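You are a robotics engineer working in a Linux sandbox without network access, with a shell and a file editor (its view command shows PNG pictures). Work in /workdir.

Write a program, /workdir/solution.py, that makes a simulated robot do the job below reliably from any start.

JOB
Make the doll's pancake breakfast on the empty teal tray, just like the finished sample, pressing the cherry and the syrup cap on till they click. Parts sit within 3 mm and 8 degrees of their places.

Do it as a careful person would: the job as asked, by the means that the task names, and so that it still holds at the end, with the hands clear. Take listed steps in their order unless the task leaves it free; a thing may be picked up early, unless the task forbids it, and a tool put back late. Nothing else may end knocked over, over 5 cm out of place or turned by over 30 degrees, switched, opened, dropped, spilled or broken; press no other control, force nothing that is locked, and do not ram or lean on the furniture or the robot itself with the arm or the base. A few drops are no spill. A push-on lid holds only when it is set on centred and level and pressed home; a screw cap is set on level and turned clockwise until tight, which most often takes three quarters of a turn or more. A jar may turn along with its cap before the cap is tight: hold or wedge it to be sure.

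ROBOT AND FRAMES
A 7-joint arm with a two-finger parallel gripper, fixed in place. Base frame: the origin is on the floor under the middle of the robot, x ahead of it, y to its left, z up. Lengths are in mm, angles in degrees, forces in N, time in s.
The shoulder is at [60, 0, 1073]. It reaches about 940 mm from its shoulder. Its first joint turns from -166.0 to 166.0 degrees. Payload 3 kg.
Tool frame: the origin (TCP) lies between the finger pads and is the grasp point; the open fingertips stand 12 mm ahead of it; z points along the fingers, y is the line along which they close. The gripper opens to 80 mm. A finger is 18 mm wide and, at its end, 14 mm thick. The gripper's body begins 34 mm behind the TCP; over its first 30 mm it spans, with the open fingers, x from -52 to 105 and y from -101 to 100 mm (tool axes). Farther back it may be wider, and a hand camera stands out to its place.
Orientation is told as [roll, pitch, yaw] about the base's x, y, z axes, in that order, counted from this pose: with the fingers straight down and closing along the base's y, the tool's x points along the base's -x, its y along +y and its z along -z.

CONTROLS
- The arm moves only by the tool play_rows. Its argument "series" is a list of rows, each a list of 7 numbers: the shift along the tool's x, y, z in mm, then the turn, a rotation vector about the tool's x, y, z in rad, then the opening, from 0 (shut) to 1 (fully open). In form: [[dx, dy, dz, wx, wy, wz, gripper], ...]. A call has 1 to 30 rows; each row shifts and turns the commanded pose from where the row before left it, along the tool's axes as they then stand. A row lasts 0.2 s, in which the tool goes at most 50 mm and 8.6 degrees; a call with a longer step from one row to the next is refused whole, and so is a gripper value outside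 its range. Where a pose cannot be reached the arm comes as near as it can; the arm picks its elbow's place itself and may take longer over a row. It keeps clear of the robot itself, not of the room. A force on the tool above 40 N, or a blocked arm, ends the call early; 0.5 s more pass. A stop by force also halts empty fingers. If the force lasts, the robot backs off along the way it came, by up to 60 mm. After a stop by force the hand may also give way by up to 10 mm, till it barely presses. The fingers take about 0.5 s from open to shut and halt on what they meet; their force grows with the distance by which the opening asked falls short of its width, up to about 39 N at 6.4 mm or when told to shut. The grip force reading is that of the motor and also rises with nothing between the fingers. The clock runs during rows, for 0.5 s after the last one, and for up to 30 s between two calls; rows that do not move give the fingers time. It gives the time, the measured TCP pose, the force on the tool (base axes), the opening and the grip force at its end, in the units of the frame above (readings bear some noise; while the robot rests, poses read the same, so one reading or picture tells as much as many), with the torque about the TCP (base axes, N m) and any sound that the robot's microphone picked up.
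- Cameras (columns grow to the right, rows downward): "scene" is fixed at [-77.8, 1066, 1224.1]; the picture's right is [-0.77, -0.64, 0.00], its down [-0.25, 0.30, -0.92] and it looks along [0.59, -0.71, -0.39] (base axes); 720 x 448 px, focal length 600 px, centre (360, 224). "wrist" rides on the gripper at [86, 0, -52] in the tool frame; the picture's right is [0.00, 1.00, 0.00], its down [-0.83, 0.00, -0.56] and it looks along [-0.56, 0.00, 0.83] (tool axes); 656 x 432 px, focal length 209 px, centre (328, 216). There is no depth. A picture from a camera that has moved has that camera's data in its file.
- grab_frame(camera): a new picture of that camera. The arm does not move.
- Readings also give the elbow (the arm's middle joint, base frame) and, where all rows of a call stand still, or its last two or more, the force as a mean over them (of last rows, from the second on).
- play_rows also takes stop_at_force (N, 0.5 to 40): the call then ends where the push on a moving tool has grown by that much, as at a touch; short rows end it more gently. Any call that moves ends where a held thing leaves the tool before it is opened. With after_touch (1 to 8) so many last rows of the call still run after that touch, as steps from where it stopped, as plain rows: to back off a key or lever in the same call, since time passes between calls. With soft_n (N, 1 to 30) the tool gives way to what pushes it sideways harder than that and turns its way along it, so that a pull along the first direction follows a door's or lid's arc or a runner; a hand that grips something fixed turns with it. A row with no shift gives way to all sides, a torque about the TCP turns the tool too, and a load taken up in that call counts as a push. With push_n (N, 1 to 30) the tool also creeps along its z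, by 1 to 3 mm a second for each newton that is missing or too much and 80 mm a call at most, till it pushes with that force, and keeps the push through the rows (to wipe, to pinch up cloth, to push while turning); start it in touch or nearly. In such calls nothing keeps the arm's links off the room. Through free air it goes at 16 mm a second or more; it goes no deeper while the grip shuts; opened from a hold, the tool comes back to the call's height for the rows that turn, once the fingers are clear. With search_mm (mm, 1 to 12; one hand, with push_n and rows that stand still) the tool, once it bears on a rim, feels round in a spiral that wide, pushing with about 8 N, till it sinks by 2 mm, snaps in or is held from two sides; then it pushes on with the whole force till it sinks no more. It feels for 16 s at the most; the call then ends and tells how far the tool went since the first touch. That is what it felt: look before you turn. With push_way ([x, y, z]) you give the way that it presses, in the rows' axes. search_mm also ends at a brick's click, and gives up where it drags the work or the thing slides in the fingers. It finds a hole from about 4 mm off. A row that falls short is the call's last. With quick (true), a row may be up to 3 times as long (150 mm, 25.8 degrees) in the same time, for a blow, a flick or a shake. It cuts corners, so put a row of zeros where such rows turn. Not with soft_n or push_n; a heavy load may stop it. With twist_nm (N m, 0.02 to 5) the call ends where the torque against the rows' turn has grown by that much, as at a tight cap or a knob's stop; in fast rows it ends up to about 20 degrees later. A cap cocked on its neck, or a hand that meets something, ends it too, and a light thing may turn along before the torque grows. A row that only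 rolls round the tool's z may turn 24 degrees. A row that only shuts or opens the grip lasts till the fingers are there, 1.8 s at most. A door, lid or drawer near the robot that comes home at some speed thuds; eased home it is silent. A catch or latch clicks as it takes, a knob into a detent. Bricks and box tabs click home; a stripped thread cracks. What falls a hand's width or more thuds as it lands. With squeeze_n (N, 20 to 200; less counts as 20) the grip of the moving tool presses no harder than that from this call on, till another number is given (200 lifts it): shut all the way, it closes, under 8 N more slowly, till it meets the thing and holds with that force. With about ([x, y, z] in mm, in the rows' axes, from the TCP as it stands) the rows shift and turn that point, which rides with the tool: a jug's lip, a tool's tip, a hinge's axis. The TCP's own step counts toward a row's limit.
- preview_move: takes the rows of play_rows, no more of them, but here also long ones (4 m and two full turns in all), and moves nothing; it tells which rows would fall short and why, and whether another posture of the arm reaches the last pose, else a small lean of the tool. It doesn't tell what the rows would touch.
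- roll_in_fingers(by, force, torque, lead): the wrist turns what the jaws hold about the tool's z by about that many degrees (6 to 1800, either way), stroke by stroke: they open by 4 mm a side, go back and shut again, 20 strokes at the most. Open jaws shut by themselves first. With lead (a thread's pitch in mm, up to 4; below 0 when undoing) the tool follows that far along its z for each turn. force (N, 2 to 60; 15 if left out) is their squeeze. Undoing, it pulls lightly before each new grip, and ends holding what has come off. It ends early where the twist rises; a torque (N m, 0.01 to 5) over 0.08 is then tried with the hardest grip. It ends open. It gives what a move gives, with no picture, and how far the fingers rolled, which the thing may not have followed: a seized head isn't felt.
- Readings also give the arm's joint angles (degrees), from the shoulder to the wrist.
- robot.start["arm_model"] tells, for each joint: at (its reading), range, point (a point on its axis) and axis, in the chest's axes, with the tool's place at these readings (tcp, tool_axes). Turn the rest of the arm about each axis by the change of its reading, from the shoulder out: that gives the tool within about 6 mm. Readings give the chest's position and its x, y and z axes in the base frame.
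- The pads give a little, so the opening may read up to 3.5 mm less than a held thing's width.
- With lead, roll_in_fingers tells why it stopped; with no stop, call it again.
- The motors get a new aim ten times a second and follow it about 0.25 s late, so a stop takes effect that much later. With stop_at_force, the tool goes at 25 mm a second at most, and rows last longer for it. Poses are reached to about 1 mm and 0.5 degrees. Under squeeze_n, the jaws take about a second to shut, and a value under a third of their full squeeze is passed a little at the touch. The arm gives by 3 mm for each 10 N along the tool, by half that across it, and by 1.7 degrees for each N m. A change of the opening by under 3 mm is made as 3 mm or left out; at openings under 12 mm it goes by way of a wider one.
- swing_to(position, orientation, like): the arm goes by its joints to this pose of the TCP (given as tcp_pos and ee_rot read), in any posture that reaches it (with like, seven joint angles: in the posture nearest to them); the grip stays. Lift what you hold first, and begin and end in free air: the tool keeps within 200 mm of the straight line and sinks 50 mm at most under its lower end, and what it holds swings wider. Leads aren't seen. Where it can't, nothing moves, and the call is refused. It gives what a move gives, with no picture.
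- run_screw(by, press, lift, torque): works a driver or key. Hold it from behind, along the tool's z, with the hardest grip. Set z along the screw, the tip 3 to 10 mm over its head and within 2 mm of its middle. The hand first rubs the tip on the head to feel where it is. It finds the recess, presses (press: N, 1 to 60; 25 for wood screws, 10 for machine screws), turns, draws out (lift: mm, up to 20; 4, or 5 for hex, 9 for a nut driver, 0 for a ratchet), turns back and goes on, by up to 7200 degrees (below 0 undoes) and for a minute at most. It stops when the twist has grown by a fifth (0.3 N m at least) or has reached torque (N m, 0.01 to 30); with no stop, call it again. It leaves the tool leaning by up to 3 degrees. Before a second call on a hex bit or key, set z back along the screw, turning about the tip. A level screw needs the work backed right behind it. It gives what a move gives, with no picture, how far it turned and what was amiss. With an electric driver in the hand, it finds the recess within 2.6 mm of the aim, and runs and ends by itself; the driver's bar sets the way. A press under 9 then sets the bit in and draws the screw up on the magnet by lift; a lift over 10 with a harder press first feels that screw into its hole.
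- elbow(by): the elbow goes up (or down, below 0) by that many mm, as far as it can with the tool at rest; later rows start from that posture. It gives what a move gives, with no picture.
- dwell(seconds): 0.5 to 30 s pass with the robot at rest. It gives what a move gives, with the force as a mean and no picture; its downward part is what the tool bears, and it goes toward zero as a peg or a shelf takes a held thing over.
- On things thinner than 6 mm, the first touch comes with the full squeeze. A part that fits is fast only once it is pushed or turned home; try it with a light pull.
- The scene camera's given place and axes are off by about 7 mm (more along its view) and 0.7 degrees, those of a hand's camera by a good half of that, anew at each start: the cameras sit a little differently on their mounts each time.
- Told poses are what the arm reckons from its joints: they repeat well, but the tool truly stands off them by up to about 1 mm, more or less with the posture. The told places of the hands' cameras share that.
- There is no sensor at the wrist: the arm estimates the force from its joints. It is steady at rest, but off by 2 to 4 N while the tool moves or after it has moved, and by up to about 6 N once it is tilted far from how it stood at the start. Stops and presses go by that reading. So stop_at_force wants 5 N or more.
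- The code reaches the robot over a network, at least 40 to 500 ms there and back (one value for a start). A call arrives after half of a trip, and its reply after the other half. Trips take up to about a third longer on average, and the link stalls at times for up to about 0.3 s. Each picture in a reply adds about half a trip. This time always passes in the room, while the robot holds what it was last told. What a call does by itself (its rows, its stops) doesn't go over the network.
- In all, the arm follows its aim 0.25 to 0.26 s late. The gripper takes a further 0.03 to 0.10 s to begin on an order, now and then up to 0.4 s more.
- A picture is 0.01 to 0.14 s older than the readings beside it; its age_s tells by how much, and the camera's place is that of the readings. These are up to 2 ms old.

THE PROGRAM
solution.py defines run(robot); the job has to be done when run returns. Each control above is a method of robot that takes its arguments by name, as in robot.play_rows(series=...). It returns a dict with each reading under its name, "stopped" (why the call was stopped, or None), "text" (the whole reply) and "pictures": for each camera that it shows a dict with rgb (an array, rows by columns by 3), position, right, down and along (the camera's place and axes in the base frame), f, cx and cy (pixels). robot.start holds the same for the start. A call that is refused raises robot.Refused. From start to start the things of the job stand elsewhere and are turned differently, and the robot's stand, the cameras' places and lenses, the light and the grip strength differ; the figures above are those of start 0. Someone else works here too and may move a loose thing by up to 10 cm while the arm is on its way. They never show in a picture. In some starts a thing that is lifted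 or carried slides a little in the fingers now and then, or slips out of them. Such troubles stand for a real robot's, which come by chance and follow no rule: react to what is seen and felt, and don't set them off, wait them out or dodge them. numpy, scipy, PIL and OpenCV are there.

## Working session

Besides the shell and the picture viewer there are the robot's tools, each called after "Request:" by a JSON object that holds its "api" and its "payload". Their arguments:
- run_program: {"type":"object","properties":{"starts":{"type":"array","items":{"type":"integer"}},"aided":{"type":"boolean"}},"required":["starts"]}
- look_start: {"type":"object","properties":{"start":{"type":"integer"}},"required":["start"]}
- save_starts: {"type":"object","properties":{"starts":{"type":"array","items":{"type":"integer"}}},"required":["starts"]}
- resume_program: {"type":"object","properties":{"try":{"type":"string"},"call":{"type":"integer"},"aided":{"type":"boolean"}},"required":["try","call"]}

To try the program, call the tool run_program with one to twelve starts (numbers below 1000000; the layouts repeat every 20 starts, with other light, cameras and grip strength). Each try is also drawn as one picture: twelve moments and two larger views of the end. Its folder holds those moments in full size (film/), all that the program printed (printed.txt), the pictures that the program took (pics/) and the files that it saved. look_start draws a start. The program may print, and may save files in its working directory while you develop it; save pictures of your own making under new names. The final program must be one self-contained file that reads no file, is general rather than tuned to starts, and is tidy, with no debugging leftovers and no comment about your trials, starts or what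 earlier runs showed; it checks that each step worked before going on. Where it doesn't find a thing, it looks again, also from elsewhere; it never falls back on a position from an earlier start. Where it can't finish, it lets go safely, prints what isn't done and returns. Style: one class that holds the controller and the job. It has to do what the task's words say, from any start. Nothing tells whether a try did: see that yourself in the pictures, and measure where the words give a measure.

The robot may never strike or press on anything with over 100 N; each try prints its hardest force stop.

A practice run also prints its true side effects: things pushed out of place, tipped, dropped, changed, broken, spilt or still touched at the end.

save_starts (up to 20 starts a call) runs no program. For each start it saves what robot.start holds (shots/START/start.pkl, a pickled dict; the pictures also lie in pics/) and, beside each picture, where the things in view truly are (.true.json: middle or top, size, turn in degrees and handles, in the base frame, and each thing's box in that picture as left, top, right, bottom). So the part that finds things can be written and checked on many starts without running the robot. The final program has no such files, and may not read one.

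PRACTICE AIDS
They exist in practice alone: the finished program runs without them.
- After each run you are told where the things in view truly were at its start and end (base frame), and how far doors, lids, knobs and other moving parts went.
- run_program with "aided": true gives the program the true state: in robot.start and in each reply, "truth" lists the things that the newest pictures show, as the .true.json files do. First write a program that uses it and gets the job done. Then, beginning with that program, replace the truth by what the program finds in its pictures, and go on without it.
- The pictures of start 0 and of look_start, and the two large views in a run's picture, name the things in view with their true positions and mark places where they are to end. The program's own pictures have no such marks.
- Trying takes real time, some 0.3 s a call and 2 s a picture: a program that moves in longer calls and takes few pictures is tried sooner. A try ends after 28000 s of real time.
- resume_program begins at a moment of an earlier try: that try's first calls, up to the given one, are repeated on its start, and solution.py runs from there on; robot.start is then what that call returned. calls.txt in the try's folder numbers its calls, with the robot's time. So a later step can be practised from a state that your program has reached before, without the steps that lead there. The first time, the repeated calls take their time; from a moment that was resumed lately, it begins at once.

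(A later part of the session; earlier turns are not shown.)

```bash
cd /workdir/w; cat src/r_fall.py src/k_run.py src/z_run.py; cat mk.py dev.py
```

```text
    # ------------------------------------------------------------------ parts that lean or lie

    def look_round(self, position):
        """Turns the hand round at a position and takes a picture from each of four sides."""
        views = []
        for twist in sorted((-90, 0, 90, 180), reverse=bool(self.twist(position, self.bearing[0]) > 45)):
            attitude = (self.heading(position) + twist, 0)
            self.move(self.within_reach(position, tool_axes(*attitude)), attitude)
            views.append(self.look())
        return views

    def posture(self, views, kind, waist, leans):
        """Tries a part at these leans towards every bearing; returns the fit that matches best."""
        shape, height, fits = FALLEN[kind].shape._replace(channel=None), FALLEN[kind].waist, []
        for lean in leans:
            for bearing in range(0, 360, 400 // lean) if lean else [0]:
                axes = turn(bearing, lean)
                foot, _, share = self.fit_part(views, shape, waist - height * axes[:, 2], axes, (8, 8, 1), (9, 5, 2))
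                fits.append(SimpleNamespace(score=share + 0.05 * (lean == 0), lean=lean, bearing=bearing,
                                            foot=foot, waist=foot + height * axes[:, 2]))
        best = max(fits, key=lambda fit: fit.score)
        self.trace("posture", kind=kind, best=best, first=fits[0].score, other=max([0] + [fit.score for fit in fits if fit.lean and (not best.lean or abs(wrapped(fit.bearing - best.bearing)) > 60)]))
        return best

    def astray(self, kind, foot):
        """Whether a place is clear of all parts that are known."""
        return all(np.linalg.norm((foot - other)[:2]) > 0.8 * (kind.radius + other_kind.radius)
                   for other_kind, other in self.things())

    def patches(self, views, shape, spot, levels):
        """Places near a spot, on one of these levels, at which several views show a shape's colour."""
        feet = np.array([foot for view in views for level in levels
                         for foot in self.blobs(view, shape, self.tray[2] + level)
                         if np.linalg.norm((foot - spot)[:2]) < 130 and self.off_tint(view, shape, foot) < 0.3])
        while len(feet):
            mates = np.linalg.norm((feet - feet[:, None]) * [1, 1, 10], axis=2) < 10
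            group = feet[mates[mates.sum(axis=1).argmax()]]
            if len(group) < 2:
                return
            yield group.mean(axis=0)
            feet = feet[np.linalg.norm((feet - group.mean(axis=0)) * [1, 1, 1.3], axis=1) > 12]

    def find_perched(self, views, kind, spot):
        """A flat part that rests on other things near a spot, level or not, or None."""
        half, parts = kind.height / 2, []
        known = np.array([foot + other.height / 2 * UP for other, foot in self.things()])
        for rough in self.patches(views, FLAT[kind], spot, range(2, 66, 8)):
            for axes in [turn(), *(turn(bearing, 40) for bearing in range(0, 360, 90))]:
                foot, axes, score = self.fit_part(views, FLAT[kind], rough + half * (UP - axes[:, 2]), axes,
                                                  (10, 10, 10, 40, 40), (12, 9, 6, 3, 2))
                middle = foot + half * axes[:, 2]
                if np.linalg.norm(known - middle, axis=1).min() > 7:
                    parts.append(SimpleNamespace(kind=kind, foot=middle - half * UP, score=score,
                                                 slope=axes[:, 2] * [1, 1, 0]))
        self.trace("perched", parts=sorted(parts, key=lambda part: -part.score)[:3], n=len(parts))
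        return max((part for part in parts if part.score > 0.5), key=lambda part: part.score, default=None)

    def take_perched(self, part):
        """Grips a flat part as it rests, across its level width as far as there is room."""
        plan = self.plan_grasp(part, part.foot, None, part.slope)
        if plan.room < -2:
            raise Trouble(f"there is no room to take the {part.kind.name}")
        self.opening = 2 * part.kind.radius + 10
        self.rise()
        self.move(np.r_[part.foot[:2], self.aim[2]], plan.attitude)
        self.tried.append(plan.attitude[0])
        self.grip(part.kind, part.foot - part.kind.radius * np.linalg.norm(part.slope) * UP, part.foot + plan.offset)

    def find_fallen(self, views, kind, spot):
        """The posture of a part that lies on its side near a spot, or None."""
        ball = FALLEN[kind].shape._replace(profile=((kind.radius, kind.radius),))
        fits = [self.posture(views, kind, foot + kind.radius * UP, [FALLEN[kind].lean])
                for level in (0, TRAY_FLOOR + 1) for foot in self.patches(views, ball, spot, [level])
                if self.on_a_tray(foot) == bool(level) and self.astray(kind, foot)]
        for fit in sorted((fit for fit in fits if fit.score > 0.4), key=lambda fit: -fit.score)[:3]:
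            self.rise()
            self.straighten()
            self.move(np.r_[fit.waist[:2], self.aim[2]])
            height = 105 if np.linalg.norm(in_tray(self.tray, fit.waist)[:2] - SPINDLE) < 150 else 80
            fit = self.posture(self.look_round(fit.waist + height * UP), kind, fit.waist, [0, fit.lean])
            if fit.lean and fit.score > 0.5:
                return fit
        return None

    def take_tilted(self, kind, posture, pitches, depth, spare):
        """Grips a part that leans or lies, its waist depth ahead of the TCP, the fingers opened spare wider.

        Returns whether putting it down will stand it up. If the hand has no room to
        pitch that far, the part is taken as it lies, to be laid down turned.
        """
        self.opening = 2 * kind.radius + spare
        points, boxes, plans = self.near(self.obstacles(), posture.waist), self.hand_boxes(self.opening), []
        for yaw, way in ((posture.bearing + 180, 1), (posture.bearing, -1)):
            for pitch in pitches if TWISTS[0] <= self.twist(posture.waist, yaw) <= TWISTS[-1] else ():
                axes, upright = tool_axes(yaw, pitch), pitch + way * posture.lean
                position, reached = posture.waist - depth * axes[:, 2], np.clip(upright, *PITCHES)
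                room, short = self.clearance(points, position, axes, boxes), abs(upright - reached)
                cost = (0.5 * short if short < 26 else 30) + 0.1 * abs(pitch) + 8 * max(0, 4 - room)
                plans.append(SimpleNamespace(cost=cost + 2 * self.strain(position, axes), room=room, stands=short < 26,
                                             attitude=(yaw, pitch), position=position, reached=reached))
        plan = min(plans, key=lambda plan: plan.cost)
        self.trace("tilted", plan=plan)
        if plan.room < -2:
            raise Trouble(f"there is no room to take the {kind.name}")
        self.rise()
        self.move(np.r_[plan.position[:2], self.aim[2]], plan.attitude)
        self.grip(kind, posture.foot if plan.stands else posture.waist - kind.radius * UP, plan.position)
        if plan.stands:
            self.held.pitch = plan.reached
        else:
            self.held.yaw = plan.attitude[0] + 90
        return plan.stands

    def rescue(self, kind, spot):
        """Seeks a part round the spot where it was lost, on the tray too, and sets it right if it leans or lies."""
        self.rise()
        self.straighten()
        views = self.look_round(np.r_[spot[:2], self.tray[2] + TRAVEL])
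        self.note(views, spot)
        if self.missing(kind):
            self.loose += self.distinct([
                part for level in TRAY_FLOOR + np.array([0, 2, 4])
                for part in self.detect(views, self.tray[2] + level, spot, [kind])
                if part.score > 0.6 and self.on_a_tray(part.foot) and self.astray(kind, part.foot)])
        if self.missing(kind) and kind in FLAT:
            part = self.find_perched(views, kind, spot)
            if part:
                self.take_perched(part)
                self.put_down()
        elif self.missing(kind) and kind in FALLEN:
            posture = self.find_fallen(views, kind, spot)
            if posture:
                stands = self.take_tilted(kind, posture, (PITCHES[0], -25, 0, 44, PITCHES[1]), 9, 10)
                self.put_down()
                if not stands:
                    self.mishaps[kind].append(self.loose.pop().foot)

    # ------------------------------------------------------------------ the job

    def recover(self, trouble):
        """Tells what went wrong, and leaves the hand empty and clear."""
        print(trouble)
        self.trace("trouble", text=str(trouble))
        for last in (False, False, True):
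            try:
                self.bearing = self.attitude()
                if self.held:
                    self.put_down()
                return self.rise()
            except (Trouble, self.robot.Refused):
                if last:
                    raise

    def due(self, step):
        """Whether a step is still to do and all that lies under its part is there."""
        return step not in self.placed and all(
            other in self.placed for other in STEPS[:STEPS.index(step)] if other.seat[:2] == step.seat[:2])

    def build(self, step):
        """Brings a part onto its seat; after a mishap it begins anew."""
        self.tried, self.misses = [], 0
        for _ in range(7):
            try:
                part = self.known(step.kind)
                if part is None:
                    return print(f"no {step.kind.name} was found")
                self.pick(step, part)
                self.place(step)
                self.check(step)
                return self.placed.append(step)
            except (Trouble, self.robot.Refused) as trouble:
                spot = self.tcp
                self.mishaps[step.kind].append(spot)
                self.recover(trouble)
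                if self.on_a_tray(spot):  # there a lost part would be in the way
                    self.retrieve(step)

    def retrieve(self, step):
        """Goes back to where things went wrong with a missing part, till it stands again."""
        spots = self.mishaps[step.kind]
        for _ in range(4):
            if spots and self.missing(step.kind):
                try:
                    self.rescue(step.kind, spots.pop())
                except (Trouble, self.robot.Refused) as trouble:
                    spots.append(self.tcp)
                    self.recover(trouble)

    def finish(self):
        """Lets go of what is still held, takes the hand away and tells what is not done."""
        try:
            if self.held:
                self.lower(np.r_[self.aim[:2], self.tray[2] + 14])
                self.release()
            if self.tray is not None:
                self.rise(200)
        except (Trouble, self.robot.Refused) as trouble:
            print(trouble)
        missing = [step.kind.name for step in STEPS if step not in self.placed]
        print("Not done: " + ", ".join(missing) if missing else "The breakfast is made.")

    def run(self):
        try:
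            self.find_tray()
            self.feel_height()
            self.survey(SEARCHES[0])
            for task in (self.build, self.retrieve, self.build, self.retrieve, self.build):
                for step in filter(self.due, STEPS):
                    task(step)
        except (Trouble, self.robot.Refused) as trouble:
            print(trouble)
        self.finish()


def run(robot):
    Breakfast(robot).run()
import sys,re
def source():
    r=lambda p: open(f'/workdir/w/src/{p}.py').read()
    return r('a_head')+r('b_kinds')+r('c_steps')+'\n\nclass Breakfast:\n'+''.join(map(r,('m_arm','v_tray','v_fit','v_det','p_plan','j_job','r_fall','k_run')))
if __name__=='__main__':
    if 'dev' in sys.argv: text=source()+open('/workdir/w/dev.py').read()
    else: text=re.sub(r'(?m)^ *self\.trace\(.*\n','',source())+open('/workdir/w/src/z_run.py').read()
    open('/workdir/solution.py','w').write(text)


import pickle, time
NAMES={'large foam pancake':LARGE,'medium foam pancake':MEDIUM,'small foam pancake':SMALL,'foam cream swirl':CREAM,'toy strawberry':STRAWBERRY,'doll egg cup':CUP,'toy egg':EGG,'toy juice tumbler':TUMBLER,'toy syrup bottle':BOTTLE,'toy cherry':CHERRY}
class Spy:
    def __init__(s,r): s.r=r; s.start=r.start; s.Refused=r.Refused; s.truth=r.start.get('truth',[]); s.n=0; s.pics=0; s.calls=open('moves.txt','w'); s.owner=None; s.clock=0
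    def __getattr__(s,k):
        def f(**kw):
            o=getattr(s.r,k)(**kw); s.n+=1; s.truth=o.get('truth',s.truth); s.pics+=k=='grab_frame'; s.clock=o.get('clock',s.clock)
            if k!='grab_frame':
                print(s.n,len(kw.get('series',[])),kw.get('stop_at_force'),o['clock'],o['tcp_pos'],o['ee_rot'],o['ft_force'],o['gripper_width'],o['finger_force'],'q',o['joint angles'][2],k if k!='play_rows' else '',o['stopped'],[l for l in o['text'].split('\n') if l.startswith('out of')] or '',[l for l in o['text'].split('\n') if l.startswith('heard')],s.owner.inhand_truth(o) if s.owner else '',file=s.calls,flush=True)
            return o
        return f
def fmt(x):
    if isinstance(x,np.ndarray): return str(np.round(x,1).tolist()).replace(' ','')
    if isinstance(x,(float,np.floating)): return f'{x:.2f}'
    if isinstance(x,Step): return x.kind.name
    if isinstance(x,Kind): return x.name
    if isinstance(x,(tuple,list)): return '('+','.join(map(fmt,x))+')'
    if isinstance(x,SimpleNamespace): return '{'+' '.join(f'{k}={fmt(v)}' for k,v in vars(x).items())+'}'
    return str(x)
class Dev(Breakfast):
    def __init__(s,robot):
        s.out=open('trace.txt','w'); s.views=[]; super().__init__(Spy(robot)); s.robot.owner=s
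    def trace(s,tag,**k):
        if 'tray' in k: k['tray']=k['tray']-s.tray
        print(f'[{s.robot.n} p{s.robot.pics} t{s.robot.clock:.0f}]',tag,' '.join(f'{a}={fmt(b)}' for a,b in k.items()),file=s.out,flush=True)
    def inhand_truth(s,o):
        if not s.held: return ''
        p=np.array(o['tcp_pos']); R=tool_axes(*o['ee_rot'][::-1])
        T=[t for t in s.robot.truth if NAMES.get(t['name']) is s.held.kind]
        if not T: return ''
        t=min(T,key=lambda t:np.linalg.norm(t['centre']-p))
        return f"| {s.held.kind.name} {fmt((t['centre']-p)@R)} tilt {t['tilt']} yaw {t['yaw']}"
    def label_error(s,views,foot):
        e=super().label_error(views,foot); T=[t for t in s.robot.truth if 'bottle' in t['name']]
        s.trace('labelfit',n=len(views),e=e,true=T and wrapped(s.tray[3]-T[0]['yaw'])); return e
    def look(s):
        v=super().look(); s.views.append(dict(n=s.robot.n,told=v.told,tcp=s.tcp,tool=s.tool,width=s.width,held=s.held and dict(vars(s.held),kind=s.held.kind.name),truth=s.robot.truth)); return v
    def find_tray(s):
        super().find_tray(); s.trace('tray',pose=s.tray,mount=s.mount,gain=s.gain)
    def survey(s,*a,**k):
        t=time.process_time(); super().survey(*a,**k)
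        s.trace('survey',cpu=time.process_time()-t,n=len(s.loose),samples=[np.r_[in_tray(s.tray,x[:3])[:2],x[3]-s.tray[3]] for x in s.samples],clutter=len(s.clutter),loose=[(p.kind.name[:8],round(float(p.score),2),in_tray(s.tray,p.foot)[:2].round().astype(int)) for p in s.loose])
    def plan_grasp(s,part,*a,**k):
        p=super().plan_grasp(part,*a,**k); s.trace('grasp',kind=part.kind,at=part.foot,score=part.score,room=p.room,att=p.attitude); return p
    def pick(s,*a,**k):
        super().pick(*a,**k); s.trace('picked',yaw=s.held.yaw,foot=s.held.foot,w=s.width)
    def judge(s):
        s.look_down(on_tray(s.tray,(0,-60,0)),260); T=s.robot.truth
        tr=[t for t in T if 'tray' in t['name']]
        if not tr: return
        tray=np.r_[tr[0]['centre'][:2],760,tr[0]['yaw']]; bad=[]; worst=0
        for st in STEPS:
            c=[t for t in T if NAMES.get(t['name']) is st.kind]
            if st.kind is CAP: continue
            if not c: bad.append(st.kind.name+' unseen'); continue
            want=np.add(st.seat,[0,0,st.kind.height/2]); t=min(c,key=lambda t:np.linalg.norm(in_tray(tray,t['centre'])-want)); off=in_tray(tray,t['centre'])-want
            s.trace('judge',kind=st.kind,off=off,tilt=t['tilt'],yaw=wrapped(t['yaw']-tray[3]))
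            worst=max(worst,np.linalg.norm(off))
            if np.linalg.norm(off)>2.6 or t['tilt']>5 or (st.kind is BOTTLE and abs(wrapped(t['yaw']-tray[3]))>7): bad.append(f"{st.kind.name[:8]} {np.linalg.norm(off):.0f} t{t['tilt']}"+(f" yaw {wrapped(t['yaw']-tray[3])}" if st.kind is BOTTLE else ''))
        print('JUDGE',bad,f'{worst:.1f} t={s.robot.clock:.0f} pics={s.robot.pics}')
    def run(s):
        try:
            super().run()
            if s.robot.truth: s.judge()
        finally:
            pickle.dump(dict(views=s.views,mount=s.mount,gain=s.gain,tray=s.tray,samples=s.samples,clutter=s.clutter,truth0=s.robot.start.get('truth')),open('log.pkl','wb'))
def run(robot):
    Dev(robot).run()
```

```bash
cd /workdir/w; cat src/v_tray.py src/v_fit.py src/v_det.py
```

```text
    # ------------------------------------------------------------------ pictures

    def make_view(self, picture, opening=None):
        """A picture with its camera; opening is that of the fingers, for the wrist camera."""
        left, _, right = np.linalg.svd(np.array([picture[k] for k in ("right", "down", "along")]).T)
        view = SimpleNamespace(
            rgb=picture["rgb"].astype(np.float32), f=picture["f"],
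            centre=np.array([picture["cx"], picture["cy"]]) - 0.5,
            told=(np.array(picture["position"], float), left @ right),
            mounted=opening is not None, free=np.ones(picture["rgb"].shape[:2], np.uint8))
        view.free[:2] = view.free[-2:] = view.free[:, :2] = view.free[:, -2:] = 0
        if view.mounted:
            for box in self.hand_boxes(opening)[:5]:
                corners = np.array(np.meshgrid(*box)).reshape(3, -1).T @ self.tool.T + self.tcp
                hull = cv2.convexHull(np.int32(self.project(view, corners)))
                cv2.fillConvexPoly(view.free, hull, 0)
        return view

    def camera(self, view, mount=None):
        """Place and axes of a view's camera, corrected for how it sits on its mount."""
        place, axes = view.told
        if not view.mounted:
            return place, axes
        mount = self.mount if mount is None else mount
        return place + axes @ mount[:3], axes @ Rotation.from_rotvec(mount[3:] / 100).as_matrix()

    def project(self, view, points, mount=None):
        place, axes = self.camera(view, mount)
        local = (points - place) @ axes
        return view.centre + view.f * local[..., :2] / np.maximum(local[..., 2:], 10.0)

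    def unproject(self, view, pixels, z):
        """Where the rays through these pixels meet the level z."""
        place, axes = self.camera(view)
        pixels = np.reshape(pixels, (-1, 2))
        rays = np.c_[(pixels - view.centre) / view.f, np.ones(len(pixels))] @ axes.T
        return place + rays * (z - place[2]) / np.minimum(rays[:, 2:], -0.05)

    @staticmethod
    def sample(image, pixels, how=cv2.INTER_CUBIC):
        return cv2.remap(image, np.float32(pixels), None, how, borderMode=cv2.BORDER_REPLICATE)

    def visible(self, view, pixels):
        return self.sample(view.free, pixels[None], cv2.INTER_NEAREST)[0] > 0

    def edges(self, view, channel, pixels, normals, reach, order=1, sign=-1, blur=1.0):
        """Seeks the strongest edge or line along each normal: its offset and strength."""
        steps = np.arange(-reach - 4, reach + 4.01, 0.25)
        grid = pixels[:, None] + steps[:, None] * normals[:, None]
        along = (normals[:, ::-1] * [1, -1])[:, None]
        profile = sum(self.sample(view.rgb, grid + k * along) for k in (-1, 0, 1)) / 3
        slopes = gaussian_filter1d(profile, 4 * blur, axis=1, order=order) * (4 * blur) ** order
        answer = np.linalg.norm(slopes, axis=2) if channel is None else sign * slopes @ channel
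        peak = answer[:, 16:-16].argmax(axis=1) + 16
        before, top, after = (answer[np.arange(len(peak)), peak + k] for k in (-1, 0, 1))
        is_peak = (top > before) & (top >= after)
        shift = 0.5 * (before - after) / np.minimum(before - 2 * top + after, -1e-6)
        return steps[peak] + 0.25 * shift * is_peak, top * is_peak

    # ------------------------------------------------------------------ the trays

    def tray_guesses(self, view, table=None):
        """The teal trays in a view, the emptiest first: how full each is and its rough pose."""
        red, green, blue = cv2.GaussianBlur(view.rgb, (0, 0), 1.0).transpose(2, 0, 1)
        teal = (green > 1.1 * red + 6) & (blue > red + 4) & (blue < 1.25 * green)
        warm = (red > 1.7 * blue + 10) & (red > 1.05 * green)
        outlines, _ = cv2.findContours(
            cv2.morphologyEx(np.uint8(teal), cv2.MORPH_CLOSE, np.ones((5, 5))),
            cv2.RETR_EXTERNAL, cv2.CHAIN_APPROX_SIMPLE)
        place, guesses = self.camera(view)[0], []
        for hull in map(cv2.convexHull, outlines):
            if cv2.contourArea(hull) < 1000:
                continue
            flat = self.unproject(view, hull, place[2] - 100)
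            centre, size, yaw = cv2.minAreaRect(np.float32(flat[:, :2]))
            scale = np.sqrt(TRAY_SIZE.prod() / np.prod(size))
            centre = place + scale * (np.r_[centre, place[2] - 100] - place)
            tray = np.r_[centre - RIM_TOP * UP, yaw + 90 * (size[0] < size[1])]
            if not (1.25 < max(size) / min(size) < 2.3 and 80 < 100 * scale < 700):
                continue
            if table is not None and abs(tray[2] - table) > 0.12 * (place[2] - table):
                continue
            inside = cv2.fillConvexPoly(np.zeros_like(view.free), hull, 1) > 0
            spots = [self.project(view, on_tray(tray, circle(u, 0, 20, 13, 24)[0])) for u in (-55, 55)]
            near, far = (self.sample(np.float32(teal), spot[None]).mean() for spot in spots)
            tray[3] += 180 * (near > far)
            guesses.append((warm[inside].mean(), tray))
        return sorted(guesses, key=lambda guess: guess[0])

    def tray_edges(self, view, tray, mount, reach):
        """The tray's marks found in a view: their points, pixels and normals."""
        place, found = self.camera(view)[0], []
        for mark in TRAY_MARKS:
            points, outward = on_tray(tray, mark.points), mark.normals @ turn(tray[3]).T
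            pixels = self.project(view, points, mount)
            along = self.project(view, points + 0.1 * np.cross(UP, outward), mount) - pixels
            normals = along[:, ::-1] * [-1, 1] / (np.linalg.norm(along, axis=1)[:, None] + 1e-9)
            offsets, strengths = self.edges(view, (1, -1, 0), pixels, normals, reach, *mark[2:])
            good = (strengths > 1.5) & self.visible(view, pixels)
            if mark.order == 1:
                good &= ((place - points) * outward).sum(axis=1) < 0
            found.append(np.c_[mark.points, pixels + offsets[:, None] * normals, normals][good])
        return np.split(np.vstack(found), [3, 5], axis=1)

    def tray_errors(self, view, tray, mount, found):
        points, pixels, normals = found
        return ((self.project(view, on_tray(tray, points), mount) - pixels) * normals).sum(axis=1)

    def fit_tray(self, view, tray, reaches=(5, 3, 2), z_spread=1.0):
        """Fits the tray's pose to one view; also tells how many of its marks then match."""
        guess, spread = np.array(tray), np.array([20, 20, z_spread, 5])
        for reach in reaches:
            found = self.tray_edges(view, tray, self.mount, reach)
            tray = tray + least_squares(lambda change: np.r_[
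                softened(self.tray_errors(view, tray + change, self.mount, found), reach / 5),
                (tray + change - guess) / spread], np.zeros(4), max_nfev=15).x
        found = self.tray_edges(view, tray, self.mount, 4)
        return tray, int((np.abs(self.tray_errors(view, tray, self.mount, found)) < 0.7).sum())

    def fit_mount(self, views, tray):
        """Fits the camera's seat on its mount and the tray's pose to several views."""
        spread = np.r_[[30, 30, 30, 10], [5] * 3, [1.5] * 3, np.tile([0.15] * 3 + [0.05] * 3, len(views))]
        values = np.zeros(len(spread))

        def mounts(values):
            return values[4:10] + values[10:].reshape(-1, 6)

        for reach in (12, 9, 6, 4, 3, 2):
            found = [self.tray_edges(view, tray + values[:4], mount, reach)
                     for view, mount in zip(views, mounts(values))]
            values = least_squares(lambda trial: np.concatenate([trial / spread] + [
                softened(self.tray_errors(view, tray + trial[:4], mount, edges), reach / 6)
                for view, mount, edges in zip(views, mounts(trial), found)]), values, max_nfev=12).x
        return values[4:10], tray + values[:4]

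    def seek_tray(self, view, table=None):
        """Fits each tray that a view shows: (how full it is, its pose, the marks that match)."""
        found = []
        for fullness, guess in self.tray_guesses(view, table):
            guess[2] = guess[2] if table is None else table
            fits = [self.fit_tray(view, np.r_[on_tray(guess, (u, 0, 0)), guess[3]], (12, 8, 5, 3, 2),
                                  20 if table is None else 1) for u in (0, -18, 18)]
            found.append((fullness, *max(fits, key=lambda fit: fit[1])))
        return found

    def tray_places(self):
        """Places worth a look for the tray: what the first pictures show, then all round."""
        pictures = self.robot.start["pictures"]
        guesses = (self.tray_guesses(self.make_view(pictures["scene"]))
                   + self.tray_guesses(self.make_view(pictures["wrist"], self.width)))
        return ([tray[:3] for _, tray in sorted(guesses, key=lambda guess: guess[0])]
                + [self.shoulder + 520 * turn(heading)[:, 0] for heading in (40, 0, -40, 80, -80)])

    def find_tray(self):
        """Finds the empty tray. Two views must agree on it, since one tells its height only by its size."""
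        height, seen = self.tcp[2] + 75, []
        for place in self.tray_places():
            for aside in ((-140, 0), (-90, 130), (-90, -130)):
                spot = np.r_[(place + turn(self.heading(place))[:, :2] @ aside)[:2], height]
                view = self.look_from(spot, [(self.heading(spot), 5)])
                trays = [tray for fullness, tray, marks in self.seek_tray(view) if fullness < 0.05 and marks > 90]
                for tray in trays:
                    agreed = any(np.linalg.norm(on_tray(tray, (*SPINDLE, 0)) - on_tray(other, (*SPINDLE, 0))) < 20
                                 for other in seen)
                    if agreed and self.calibrate(tray):
                        return
                seen += trays
        raise Trouble("the empty teal tray was not found")

    def follow_tray(self):
        """Finds the tray again after it has been moved."""
        self.rise(TRAVEL + 30)
        for aside in ((0, -70), (0, 30), (-90, -40), (90, -40)):
            fits = [(marks, tray) for _, tray, marks in
                    self.seek_tray(self.look_down(on_tray(self.tray, (*aside, 0)), 250), self.tray[2])
                    if marks > 60 and all(np.linalg.norm(tray[:2] - sample[:2]) > 100 for sample in self.samples)]
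            if fits:
                tray = max(fits, key=lambda fit: fit[0])[1]
                self.tray = np.r_[tray[:2], self.tray[2], tray[3]]
                return
        raise Trouble("the tray is lost from sight")

    def calibrate(self, tray):
        """Measures on the tray how the wrist camera sits and how it sees white."""
        views = []
        for twist, pitch in ((0, 25), (-80, 0), (0, 0), (90, 0), (180, 0), (180, 25)):
            attitude = (self.heading(tray[:3]) + twist, pitch)
            self.move(self.within_reach(tray[:3] + (TRAVEL + 5) * UP, tool_axes(*attitude)), attitude)
            views.append(self.look())
        self.mount, tray = self.fit_mount(views, tray)
        if np.median([self.fit_tray(view, tray)[1] for view in views]) < 150:
            self.mount = np.zeros(6)
            return False
        plate = on_tray(tray, circle(*SPINDLE, 30, 13, 40)[0])
        whites = [self.sample(view.rgb, self.project(view, plate)[None])[0] for view in views]
        self.tray, self.gain = tray, np.float32(200 / np.median(np.vstack(whites), axis=0))
        return True

    def feel_height(self):
        """Touches the tray's floor with the shut fingertips and corrects the height that the camera told."""
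        spot = on_tray(self.tray, (*BARE_SPOT, TRAY_FLOOR + 12.45))
        yaw = min(self.tray[3], self.tray[3] + 180, key=lambda yaw: abs(self.twist(spot, yaw) - 45))
        self.opening = 0.0
        self.move(np.r_[spot[:2], self.tray[2] + TRAVEL], (yaw, 0))
        self.move(spot + 10 * UP)
        touched = self.move(spot - 4 * UP, step=0.7, touch=5)
        error = self.tcp[2] - spot[2]
        self.trace("felt", error=error, touched=touched)
        self.rise()
        if touched and abs(error) < 3:
            self.mount[:3] += error * np.array([0, 0.56, -0.83])
            self.tray[2] += error

    # ------------------------------------------------------------------ the parts

    def outline(self, view, kind, foot, axes=np.eye(3), count=48):
        """A part's outline in a view: its points (from the foot), pixels and outward normals."""
        points = np.vstack([circle(0, 0, r, z, 40)[0] for z, r in kind.profile]) @ axes.T
        pixels = self.project(view, foot + points)
        hull = cv2.convexHull(np.float32(pixels), returnPoints=False)[:, 0]
        hull = np.r_[hull, hull[0]]
        run = np.r_[0, np.cumsum(np.linalg.norm(np.diff(pixels[hull], axis=0), axis=1))]
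        stations = np.linspace(0, run[-1], count, endpoint=False)
        points = np.column_stack([np.interp(stations, run, column) for column in points[hull].T])
        if kind.body:  # only the near half of a label shows
            away = np.cross(axes[:, 2], np.cross(foot - self.camera(view)[0], axes[:, 2]))
            points -= 2 * np.maximum(0, points @ away)[:, None] * away / (away @ away)
        pixels = self.project(view, foot + points)
        along = np.roll(pixels, -1, axis=0) - np.roll(pixels, 1, axis=0)
        return points, pixels, along[:, ::-1] * [1, -1] / (np.linalg.norm(along, axis=1)[:, None] + 1e-9)

    def part_edges(self, view, kind, foot, axes, reach):
        """The outline's points found in a view, their pixels and normals, and how many could show."""
        points, pixels, normals = self.outline(view, kind, foot, axes)
        offsets, strengths = self.edges(view, kind.channel, pixels, normals, reach)
        shown = self.visible(view, pixels)
        good = shown & (strengths > max(1.0, 0.15 * np.percentile(strengths, 80)))
        return points[good], (pixels + offsets[:, None] * normals)[good], normals[good], shown.sum()

    def fit_part(self, views, kind, foot, axes, spread, reaches):
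        """Fits a part to its outlines: returns its foot, its axes and the share of the outlines that matches.

        spread tells how far its foot may shift and, with two more entries, how far it may tilt (0.01 rad).
        """
        guess, still = np.array(foot, float), np.zeros(len(spread))

        def tilt(change):
            return Rotation.from_rotvec(np.r_[change[3:], 0, 0, 0][:3] / 100).as_matrix()

        def errors(change):
            trial, turned = foot + change[:3], tilt(change).T
            return np.concatenate([((self.project(view, trial + points @ turned) - pixels) * normals).sum(axis=1)
                                   for view, (points, pixels, normals, _) in zip(views, found)])

        for reach in reaches:
            found = [self.part_edges(view, kind, foot, axes, reach) for view in views]
            best = least_squares(lambda change: np.r_[
                softened(errors(change), reach / 4), np.r_[foot + change[:3] - guess, change[3:]] / spread],
                still, max_nfev=10).x
            foot, axes = foot + best[:3], tilt(best) @ axes
        found = [self.part_edges(view, kind, foot, axes, 3) for view in views]
        return foot, axes, (np.abs(errors(still)) < 0.9).sum() / max(30, sum(edges[3] for edges in found))

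    def off_tint(self, view, kind, foot):
        """How far the colour within a part's outline is from that of its kind."""
        pixels = self.outline(view, kind.body or kind, foot, count=16)[1]
        middle = pixels.mean(axis=0)
        inner = middle + np.array([0.3, 0.5, 0.7])[:, None, None] * (pixels - middle)
        red, green, blue = self.sample(view.rgb, inner, cv2.INTER_LINEAR).mean(axis=(0, 1)) + 3
        tint, (low, high) = np.log([green / red, green / blue]), np.transpose(kind.tint)
        return np.maximum(0, np.maximum(low - tint, tint - high)).sum()

    def blobs(self, view, kind, level):
        """Places on a level at which a patch of about a kind's size stands out in its channel."""
        place, cell = self.camera(view)[0], 2.0
        span = np.arange(-1, 1, cell / (1.3 * (place[2] - level))) * 1.3 * (place[2] - level)
        z, radius = np.mean(kind.profile, axis=0)[0], np.max(kind.profile, axis=0)[1]
        grid = np.dstack([*np.meshgrid(span + place[0], span + place[1]), np.full((len(span),) * 2, level + z)])
        pixels = self.project(view, grid)
        rgb = self.sample(view.rgb, pixels, cv2.INTER_LINEAR)
        image = rgb @ np.float32(kind.channel)
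        inner, outer, light = (cv2.GaussianBlur(layer, (0, 0), share * radius / cell) for layer, share in
                               ((image, 0.55), (image, 0.9), (rgb.mean(axis=2), 1.0)))
        answer = (inner - outer) / (light + 10)
        peaks = (answer == cv2.dilate(answer, np.ones((5, 5)))) & (answer > 0.06)
        peaks &= self.sample(view.free, pixels, cv2.INTER_NEAREST) > 0
        return grid[peaks] - z * UP

    def settle(self, view, kind, foot):
        """Shifts a part over its level to where its outline best follows the picture's edges."""
        _, pixels, normals = self.outline(view, kind, foot, count=32)
        shifts = np.mgrid[-12:13, -12:13].reshape(2, -1).T
        inner, outer = (self.sample(view.rgb, shifts[:, None] + pixels + way * normals, cv2.INTER_LINEAR)
                        for way in (-1.2, 1.2))
        drop = (inner - outer) @ kind.channel
        best = shifts[(np.sign(drop) * np.sqrt(np.abs(drop))).sum(axis=1).argmax()]
        middle = np.mean(kind.profile, axis=0)[0] * UP
        return self.unproject(view, self.project(view, foot + middle) + best, (foot + middle)[2])[0] - middle

    def shows(self, view, kind, foot):
        """Whether a view looks at a part's place steeply enough, and past the hand."""
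        ray = foot - self.camera(view)[0]
        return ((0.27 if kind.body else 0) <= np.linalg.norm(ray[:2]) / -ray[2] < 1.35
                and self.visible(view, self.outline(view, kind, foot, count=16)[1]).mean() > 0.7)

    def rate(self, views, kind, foot):
        """Fits an upright part to the views that show its place; the score is near 1 if it is there."""
        views = [view for view in views if self.shows(view, kind, foot)]
        if not views:
            return foot, 0.0
        foot, _, share = self.fit_part(views, kind, foot, np.eye(3), (5, 5, 0.05), (3, 2))
        tints = sorted(self.off_tint(view, kind, foot) for view in views)
        return foot, share - 2 * np.mean(tints[:-1] or tints)  # glare may spoil one view

    def detect(self, views, level, centre=None, kinds=KINDS):
        """The parts that the views show upright on a level."""
        found = []
        for kind in kinds:
            tried = []
            for view in views:
                for foot in self.blobs(view, kind.body or kind, level):
                    if centre is not None and np.linalg.norm(foot - centre) > 130:
                        continue
                    foot = self.settle(view, kind, foot)
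                    if self.off_tint(view, kind, foot) > 0.2 or any(
                            np.linalg.norm(foot - other) < 2.5 for other in tried):
                        continue
                    foot, score = self.rate(views, kind, foot)
                    tried.append(foot)
                    if len(views) > 1 and sum(self.shows(other, kind, foot) for other in views) < 2:
                        score -= 0.25
                    found.append(SimpleNamespace(kind=kind, foot=foot, score=score, views=views))
        return found

    @staticmethod
    def distinct(parts):
        """Of parts that would overlap, keeps the surest."""
        kept = []
        for part in sorted(parts, key=lambda part: -part.score):
            if part.score > 0.45 and all(np.linalg.norm(part.foot - other.foot)
                                         > 0.8 * (part.kind.radius + other.kind.radius) for other in kept):
                kept.append(part)
        return kept

    def label_error(self, views, foot):
        """The turn that would make the bottle's print face like the sample's, and how well it shows."""
        angles = np.arange(360)
        ring, normals = circle(0, 0, BOTTLE.radius, 0, len(angles))
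        ink, weight = np.zeros((2, len(angles))), np.full(len(angles), 1e-6)
        for view in views:
            pixels = self.project(view, foot + ring + np.arange(11.5, 23)[:, None, None] * UP)
            green = self.sample(view.rgb, pixels)[..., 1] + 5
            dark = 1 - green / np.percentile(green, 75, axis=0)
            ray = self.camera(view)[0] - foot - ring - 17 * UP
            distance = np.linalg.norm(ray, axis=1)
            facing = np.maximum(0, (ray * normals).sum(axis=1) / distance - 0.25) * (150 / distance) ** 2
            facing *= self.visible(view, pixels[0]) & self.visible(view, pixels[-1])
            ink += facing * np.clip([dark[6:10].mean(axis=0), dark[2:5].mean(axis=0)], 0, 0.3)
            weight += facing
        ink, weight = ink / weight, np.minimum(weight, 0.3)
        # The word "syrup": its line of letters, and below that the tails of the y and the p.
        offsets = wrapped(angles - angles[:, None])
        line = np.clip((52 - np.abs(offsets)) / 12, 0, 1)
        tails = sum(np.exp(-((offsets - at) / 8) ** 2) for at in (-24, 30))
        best = (((ink[0] - 0.25 * line) ** 2 + (ink[1] - 0.25 * tails) ** 2) @ weight).argmin()
        return wrapped(self.tray[3] + LABEL_BEARING - best), line[best] @ weight / line[best].sum() / 0.3
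```

```bash
cd /workdir/runs; grep -l "slipped" */printed.txt; ls 043_start6000; for d in $(grep -l "slipped" */printed.txt | xargs -n1 dirname); do echo "== $d"; cat $d/printed.txt | head -20; done
```

```text
017_start101/printed.txt
017_start122/printed.txt
017_start206/printed.txt
017_start269/printed.txt
021_start206/printed.txt
023_start2063/printed.txt
031_start3159/printed.txt
038_start3159/printed.txt
038_start5094/printed.txt
040_start3159/printed.txt
042_start5010/printed.txt
043_start6000/printed.txt
calls.txt
film
film.png
log.pkl
moves.txt
pics
printed.txt
solution.py
trace.txt
== 017_start101
the large pancake slipped out
no large pancake was found
the arm was held up (fell short)
no syrup cap was found
not done: ['large pancake', 'medium pancake', 'medium pancake', 'small pancake', 'small pancake', 'cream', 'cherry', 'syrup cap']
JUDGE ['large pancake [-0.9,0.7,5.0] tilt 11 yaw 5.0', 'large pancake [-0.9,0.7,-3.0] tilt 11 yaw 5.0', 'medium pancake [-113.3,-142.8,-29.0] tilt 0 yaw -1.0', 'medium pancake [-113.3,-142.8,-37.0] tilt 0 yaw -1.0', 'small pancake [142.7,-118.8,-45.0] tilt 0 yaw 10.0', 'small pancake [142.7,-118.8,-53.0] tilt 0 yaw 10.0', 'cream [-33.4,-118.1,-61.0] tilt 0 yaw 147.0', 'cherry [-220.8,-151.3,-71.0] tilt 0 yaw -27.0'] 276.9 t=858 pics=112
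== 017_start122
the large pancake slipped out
no large pancake was found
not done: ['large pancake', 'medium pancake', 'medium pancake', 'small pancake', 'small pancake', 'cream', 'cherry']
JUDGE ['egg [0.2,-1.3,0.0] tilt 28 yaw -165.0', 'medium pancake [-62.4,-141.4,-29.0] tilt 0 yaw -30.0', 'medium pancake [-62.4,-141.4,-37.0] tilt 0 yaw -30.0', 'small pancake [120.1,-142.8,-45.0] tilt 0 yaw -65.0', 'small pancake [120.1,-142.8,-53.0] tilt 0 yaw -65.0', 'cream [1.3,-103.2,-61.0] tilt 0 yaw 109.0', 'cherry [-191.1,-181.0,-71.0] tilt 0 yaw -79.0'] 272.6 t=599 pics=91
== 017_start206
the fingers missed the small pancake
the small pancake slipped out
the arm was held up (fell short)
no syrup cap was found
not done: ['syrup cap']
JUDGE [] 1.3 t=955 pics=136
== 017_start269
the medium pancake slipped out
not done: []
JUDGE [] 1.2 t=867 pics=113
== 021_start206
the egg slipped out
The breakfast is made.
JUDGE [] 1.3 t=772 pics=113
== 023_start2063
the syrup bottle does not show clearly
the egg slipped out
no egg was found
the large pancake slid in the fingers
the cream slid in the fingers
the fingers missed the egg
the fingers missed the egg
the fingers missed the egg
the egg is not where it was seen
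no egg was found
Not done: egg
JUDGE ['egg 230 t95'] 229.7 t=1376 pics=202
== 031_start3159
the bottle's label faces the wrong way
the tumbler does not show clearly
the tumbler slipped out
no tumbler was found
no tumbler was found
Not done: tumbler
JUDGE ['tumbler 72 t88'] 72.0 t=929 pics=151
== 038_start3159
the medium pancake does not show clearly
the medium pancake is not where it was seen
the small pancake slipped out
no small pancake was found
no small pancake was found
no small pancake was found
Not done: small pancake, cream, cherry
JUDGE ['small pa 8 t0', 'cream 169 t0', 'cherry 130 t0'] 169.2 t=975 pics=163
== 038_start5094
the tumbler does not show clearly
the tumbler does not go onto its seat
the tumbler does not go onto its seat
the large pancake slipped out
no large pancake was found
The breakfast is made.
JUDGE [] 1.1 t=870 pics=125
== 040_start3159
dropped 23 [('panca', [-54, 0, 49], 0)]
  after 44 []
Traceback (most recent call last):
  File "solution.py", line 1336, in run
    b.carry(on_tray(b.tray,(u,v,93)),(b.heading(b.tray[:3])+40,0)); b.held=None; b.set_fingers(60)
    ~~~~~~~^^^^^^^^^^^^^^^^^^^^^^^^^^^^^^^^^^^^^^^^^^^^^^^^^^^^^^^
  File "solution.py", line 905, in carry
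    self.move(np.r_[self.aim[:2], height], step=15)
    ~~~~~~~~~^^^^^^^^^^^^^^^^^^^^^^^^^^^^^^^^^^^^^^
  File "solution.py", line 248, in move
    raise Trouble(f"the {kind.name} slipped out")
<run_path>.Trouble: the small pancake slipped out
== 042_start5010
dropped 35 [('swirl', [-47, -52, 19], 174)]
  after 57 [('swirl', [406, 73, 5], 180)]
dropped 72 [('panca', [-84, -37, 16], 10), ('swirl', [406, 73, 5], 180)]
there is no room to take the medium pancake
  after 102 [('swirl', [406, 73, 5], 180)]
dropped 116 [('panca', [-72, -42, 17], 167), ('swirl', [406, 73, 5], 180)]
  after 137 [('panca', [-96, -153, 4], 180), ('swirl', [406, 73, 5], 180)]
dropped 152 [('panca', [-96, -153, 4], 180), ('swirl', [33, -40, 25], 146), ('straw', [50, -43, 22], 7)]
the fingers missed the cream
the fingers missed the cream
  after 208 [('panca', [-96, -153, 4], 180), ('swirl', [407, 76, 5], 180), ('straw', [47, -46, 21], 0), ('straw', [83, -46, 21], 0), ('cup', [49, -1, 19], 0), ('tumbl', [84, 37, 25], 0)]
dropped 222 [('panca', [75, -17, 23], 31), ('panca', [-96, -153, 4], 180), ('swirl', [407, 76, 5], 180), ('straw', [47, -46, 21], 0), ('straw', [83, -46, 21], 0), ('cup', [49, -1, 19], 0), ('tumbl', [84, 37, 25], 0)]
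the fingers missed the medium pancake
the fingers missed the medium pancake
the medium pancake slipped out
the arm was held up (stopped in row 4: the force on the tool passed its limit at 40 N (the readings are from after the stop); the commanded pose is now the measured one)
  after 285 [('panca', [-75, -24, 17], 0), ('panca', [-74, -23, 25], 0), ('panca', [80, 1, 18], 166), ('panca', [-96, -153, 4], 180), ('swirl', [407, 76, 5], 180), ('straw', [36, -45, 21], 0), ('straw', [0, -52, 21], 0), ('straw', [71, -37, 21], 0), ('cup', [29, 0, 19], 0), ('egg', [28, 0, 31], 0), ('tumbl', [54, 44, 25], 0), ('bottl', [-14, 30, 30], 0)]
dropped 299 [('panca', [-75, -24, 17], 0), ('panca', [-74, -23, 25], 0), ('panca', [80, 1, 18], 166), ('panca', [-96, -153, 4], 180), ('panca', [-22, -23, 16], 171), ('swirl', [407, 76, 5], 180), ('straw', [36, -45, 21], 0), ('straw', [0, -52, 21], 0), ('straw', [71, -37, 21], 0), ('cup', [29, 0, 19], 0), ('egg', [28, 0, 31], 0), ('tumbl', [54, 44, 25], 0), ('bottl', [-14, 30, 30], 0)]
the fingers missed the small pancake
the fingers missed the small pancake
== 043_start6000
the medium pancake does not show clearly
the cream slipped out
The breakfast is made.
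JUDGE ['cream 0 t180'] 1.3 t=777 pics=113
```

```bash
cd /workdir/runs; tail -25 044_start5010/moves.txt | cut -c1-260; cat 044_start5010/printed.txt | tail -20
```

```text
91 14 None 576.2 [271.6, 346.5, 879.4] [0.0, -0.1, 58.5] [0.1, 0.5, -0.1] 35.0 0.0 q -55.3  None  [] 
93 14 None 579.8 [271.3, 346.6, 879.3] [0.0, -0.2, -31.6] [-1.0, -0.8, 0.4] 35.0 0.0 q -48.2  None  [] 
95 0 None 580.8 [271.7, 346.1, 879.3] [0.0, -0.2, -31.5] [-0.9, -0.9, 0.4] 35.0 0.1 q -48.2 elbow None ['out of reach, approached as far as the arm can: row 1'] [] 
96 15 None 584.4 [251.4, 370.7, 880.5] [0.1, -29.9, 27.6] [-1.2, -1.0, 0.6] 38.1 0.1 q -40.3  None  [] 
97 4 None 588.7 [251.9, 370.4, 790.3] [0.0, -29.9, 27.6] [-1.4, -1.4, 0.4] 38.1 0.1 q -107.2  None  [] 
98 5 6.0 590.3 [252.3, 371.7, 781.4] [0.1, -29.9, 27.6] [-1.1, -2.2, 0.5] 38.1 0.0 q -108.7  None  [] 
99 7 6.0 592.3 [252.3, 371.5, 776.1] [0.1, -29.9, 27.6] [-1.5, -2.0, 1.4] 38.1 0.0 q -109.6  None  [] 
100 3 None 594.6 [252.3, 371.5, 776.1] [0.1, -29.9, 27.6] [-1.5, -2.0, 1.4] 18.0 19.2 q -109.6  None  [] 
101 3 None 595.9 [252.2, 371.1, 801.5] [0.0, -29.9, 27.6] [-0.4, -1.9, -1.0] 18.0 18.8 q -105.2  None  [] | cream [4.9,0.0,8.1] tilt 5 yaw -70.0
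102 30 None 601.1 [236.2, 367.2, 801.8] [-0.4, 20.8, 126.8] [-0.6, 0.7, 0.4] 18.0 18.8 q -95.2  None ['out of reach, approached as far as the arm can: row 23 (row 23: joint 1, 2 at its end (1 is at the shoulder); short by 1.0 mm and 4.0 degrees)'] [] | cream [
103 3 None 602.9 [236.4, 367.1, 801.8] [-0.4, 20.7, 126.8] [-0.6, 0.6, 0.4] 69.5 0.0 q -95.2  None  [] 
104 4 None 603.6 [236.4, 366.2, 824.8] [0.1, 20.7, 127.0] [-2.5, 0.4, -0.2] 69.5 0.1 q -91.8  None ['out of reach, approached as far as the arm can: row 1 (row 1: joint 1, 2 at its end (1 is at the shoulder); short by 3.0 mm and 0.0 degrees)'] [] 
105 3 None 604.9 [236.6, 366.0, 879.6] [0.1, 20.8, 127.0] [-0.8, 1.1, 0.0] 69.5 0.0 q -87.7  None  [] 
106 0 None 606.6 [236.0, 366.6, 879.9] [0.2, 20.6, 127.1] [-1.1, 1.2, 0.4] 69.5 0.0 q -94.2 elbow None ['out of reach, approached as far as the arm can: row 1'] [] 
107 4 None 608.0 [236.9, 365.7, 950.3] [0.2, 20.6, 127.0] [-0.8, 0.5, 0.2] 62.6 0.2 q -78.7  None  [] 
108 0 None 610.9 [236.7, 365.7, 949.9] [-0.2, 20.7, 126.8] [-1.5, 0.0, 2.7] 62.6 0.1 q -8.1 swing_to None  [] 
109 20 None 615.5 [447.6, 201.5, 949.6] [-0.2, -30.0, 72.5] [-1.1, 0.2, -0.7] 62.6 0.0 q -55.2  None  [] 
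110 6 None 617.3 [447.8, 201.9, 788.1] [0.3, -30.2, 72.4] [0.1, 0.1, 1.1] 62.6 0.0 q -120.3  None  [] 
111 4 6.0 618.7 [447.5, 202.1, 781.4] [-0.2, -30.0, 72.6] [-0.2, -0.7, 1.6] 62.6 0.1 q -121.6  None  [] 
112 7 6.0 620.7 [447.9, 202.2, 776.5] [-0.3, -30.0, 72.6] [-0.4, -0.5, 1.4] 62.6 0.1 q -122.4  None  [] 
113 3 None 622.3 [447.9, 202.1, 776.7] [-0.3, -30.0, 72.6] [-0.4, -0.6, 1.4] 38.9 14.6 q -122.4  None  [] 
114 4 None 623.7 [447.7, 202.0, 814.3] [0.3, -30.2, 72.4] [0.7, -1.0, -1.1] 37.6 18.5 q -115.1  None  [] | large pancake [6.4,0.6,10.5] tilt 1 yaw -19.0
115 30 None 633.2 [459.9, 114.7, 808.7] [13.1, 30.4, -57.1] [0.0, -0.8, -1.3] 36.6 17.9 q -126.1  None  [] | large pancake [5.4,0.6,11.4] tilt 61 yaw -162.0
116 3 None 634.6 [459.9, 114.7, 808.7] [13.1, 30.4, -57.1] [0.1, -0.8, -1.3] 69.5 0.0 q -126.1  None  [] 
117 4 None 635.5 [459.9, 114.7, 808.7] [13.1, 30.4, -57.1] [0.1, -0.8, -1.2] 69.5 0.1 q -126.1  None ['out of reach, approached as far as the arm can: row 1 (row 1: joint 5, 6 at its end (1 is at the shoulder); short by 23.0 mm and 6.0 degrees)'] [] 
    except Trouble as e: print(e); b.held=None; b.set_fingers(70); b.recover(e); break
                                                                   ~~~~~~~~~^^^
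  File "solution.py", line 1183, in recover
    return self.rise()
           ~~~~~~~~~^^
  File "solution.py", line 261, in rise
    self.move(np.r_[self.aim[:2], self.tray[2] + height], step=step)
    ~~~~~~~~~^^^^^^^^^^^^^^^^^^^^^^^^^^^^^^^^^^^^^^^^^^^^^^^^^^^^^^^
  File "solution.py", line 245, in move
    stopped = self.play((poses + poses[-1:])[:30], **options)
  File "solution.py", line 228, in play
    reply = self.robot.play_rows(series=rows, squeeze_n=SQUEEZE, **options)
  File "solution.py", line 1255, in f
    o=getattr(s.r,k)(**kw); s.n+=1; s.truth=o.get('truth',s.truth); s.pics+=k=='grab_frame'; s.clock=o.get('clock',s.clock)
           ~~~~~~~~~~~~^^
Refused: row 1 steps farther than a row can; nothing moved
```

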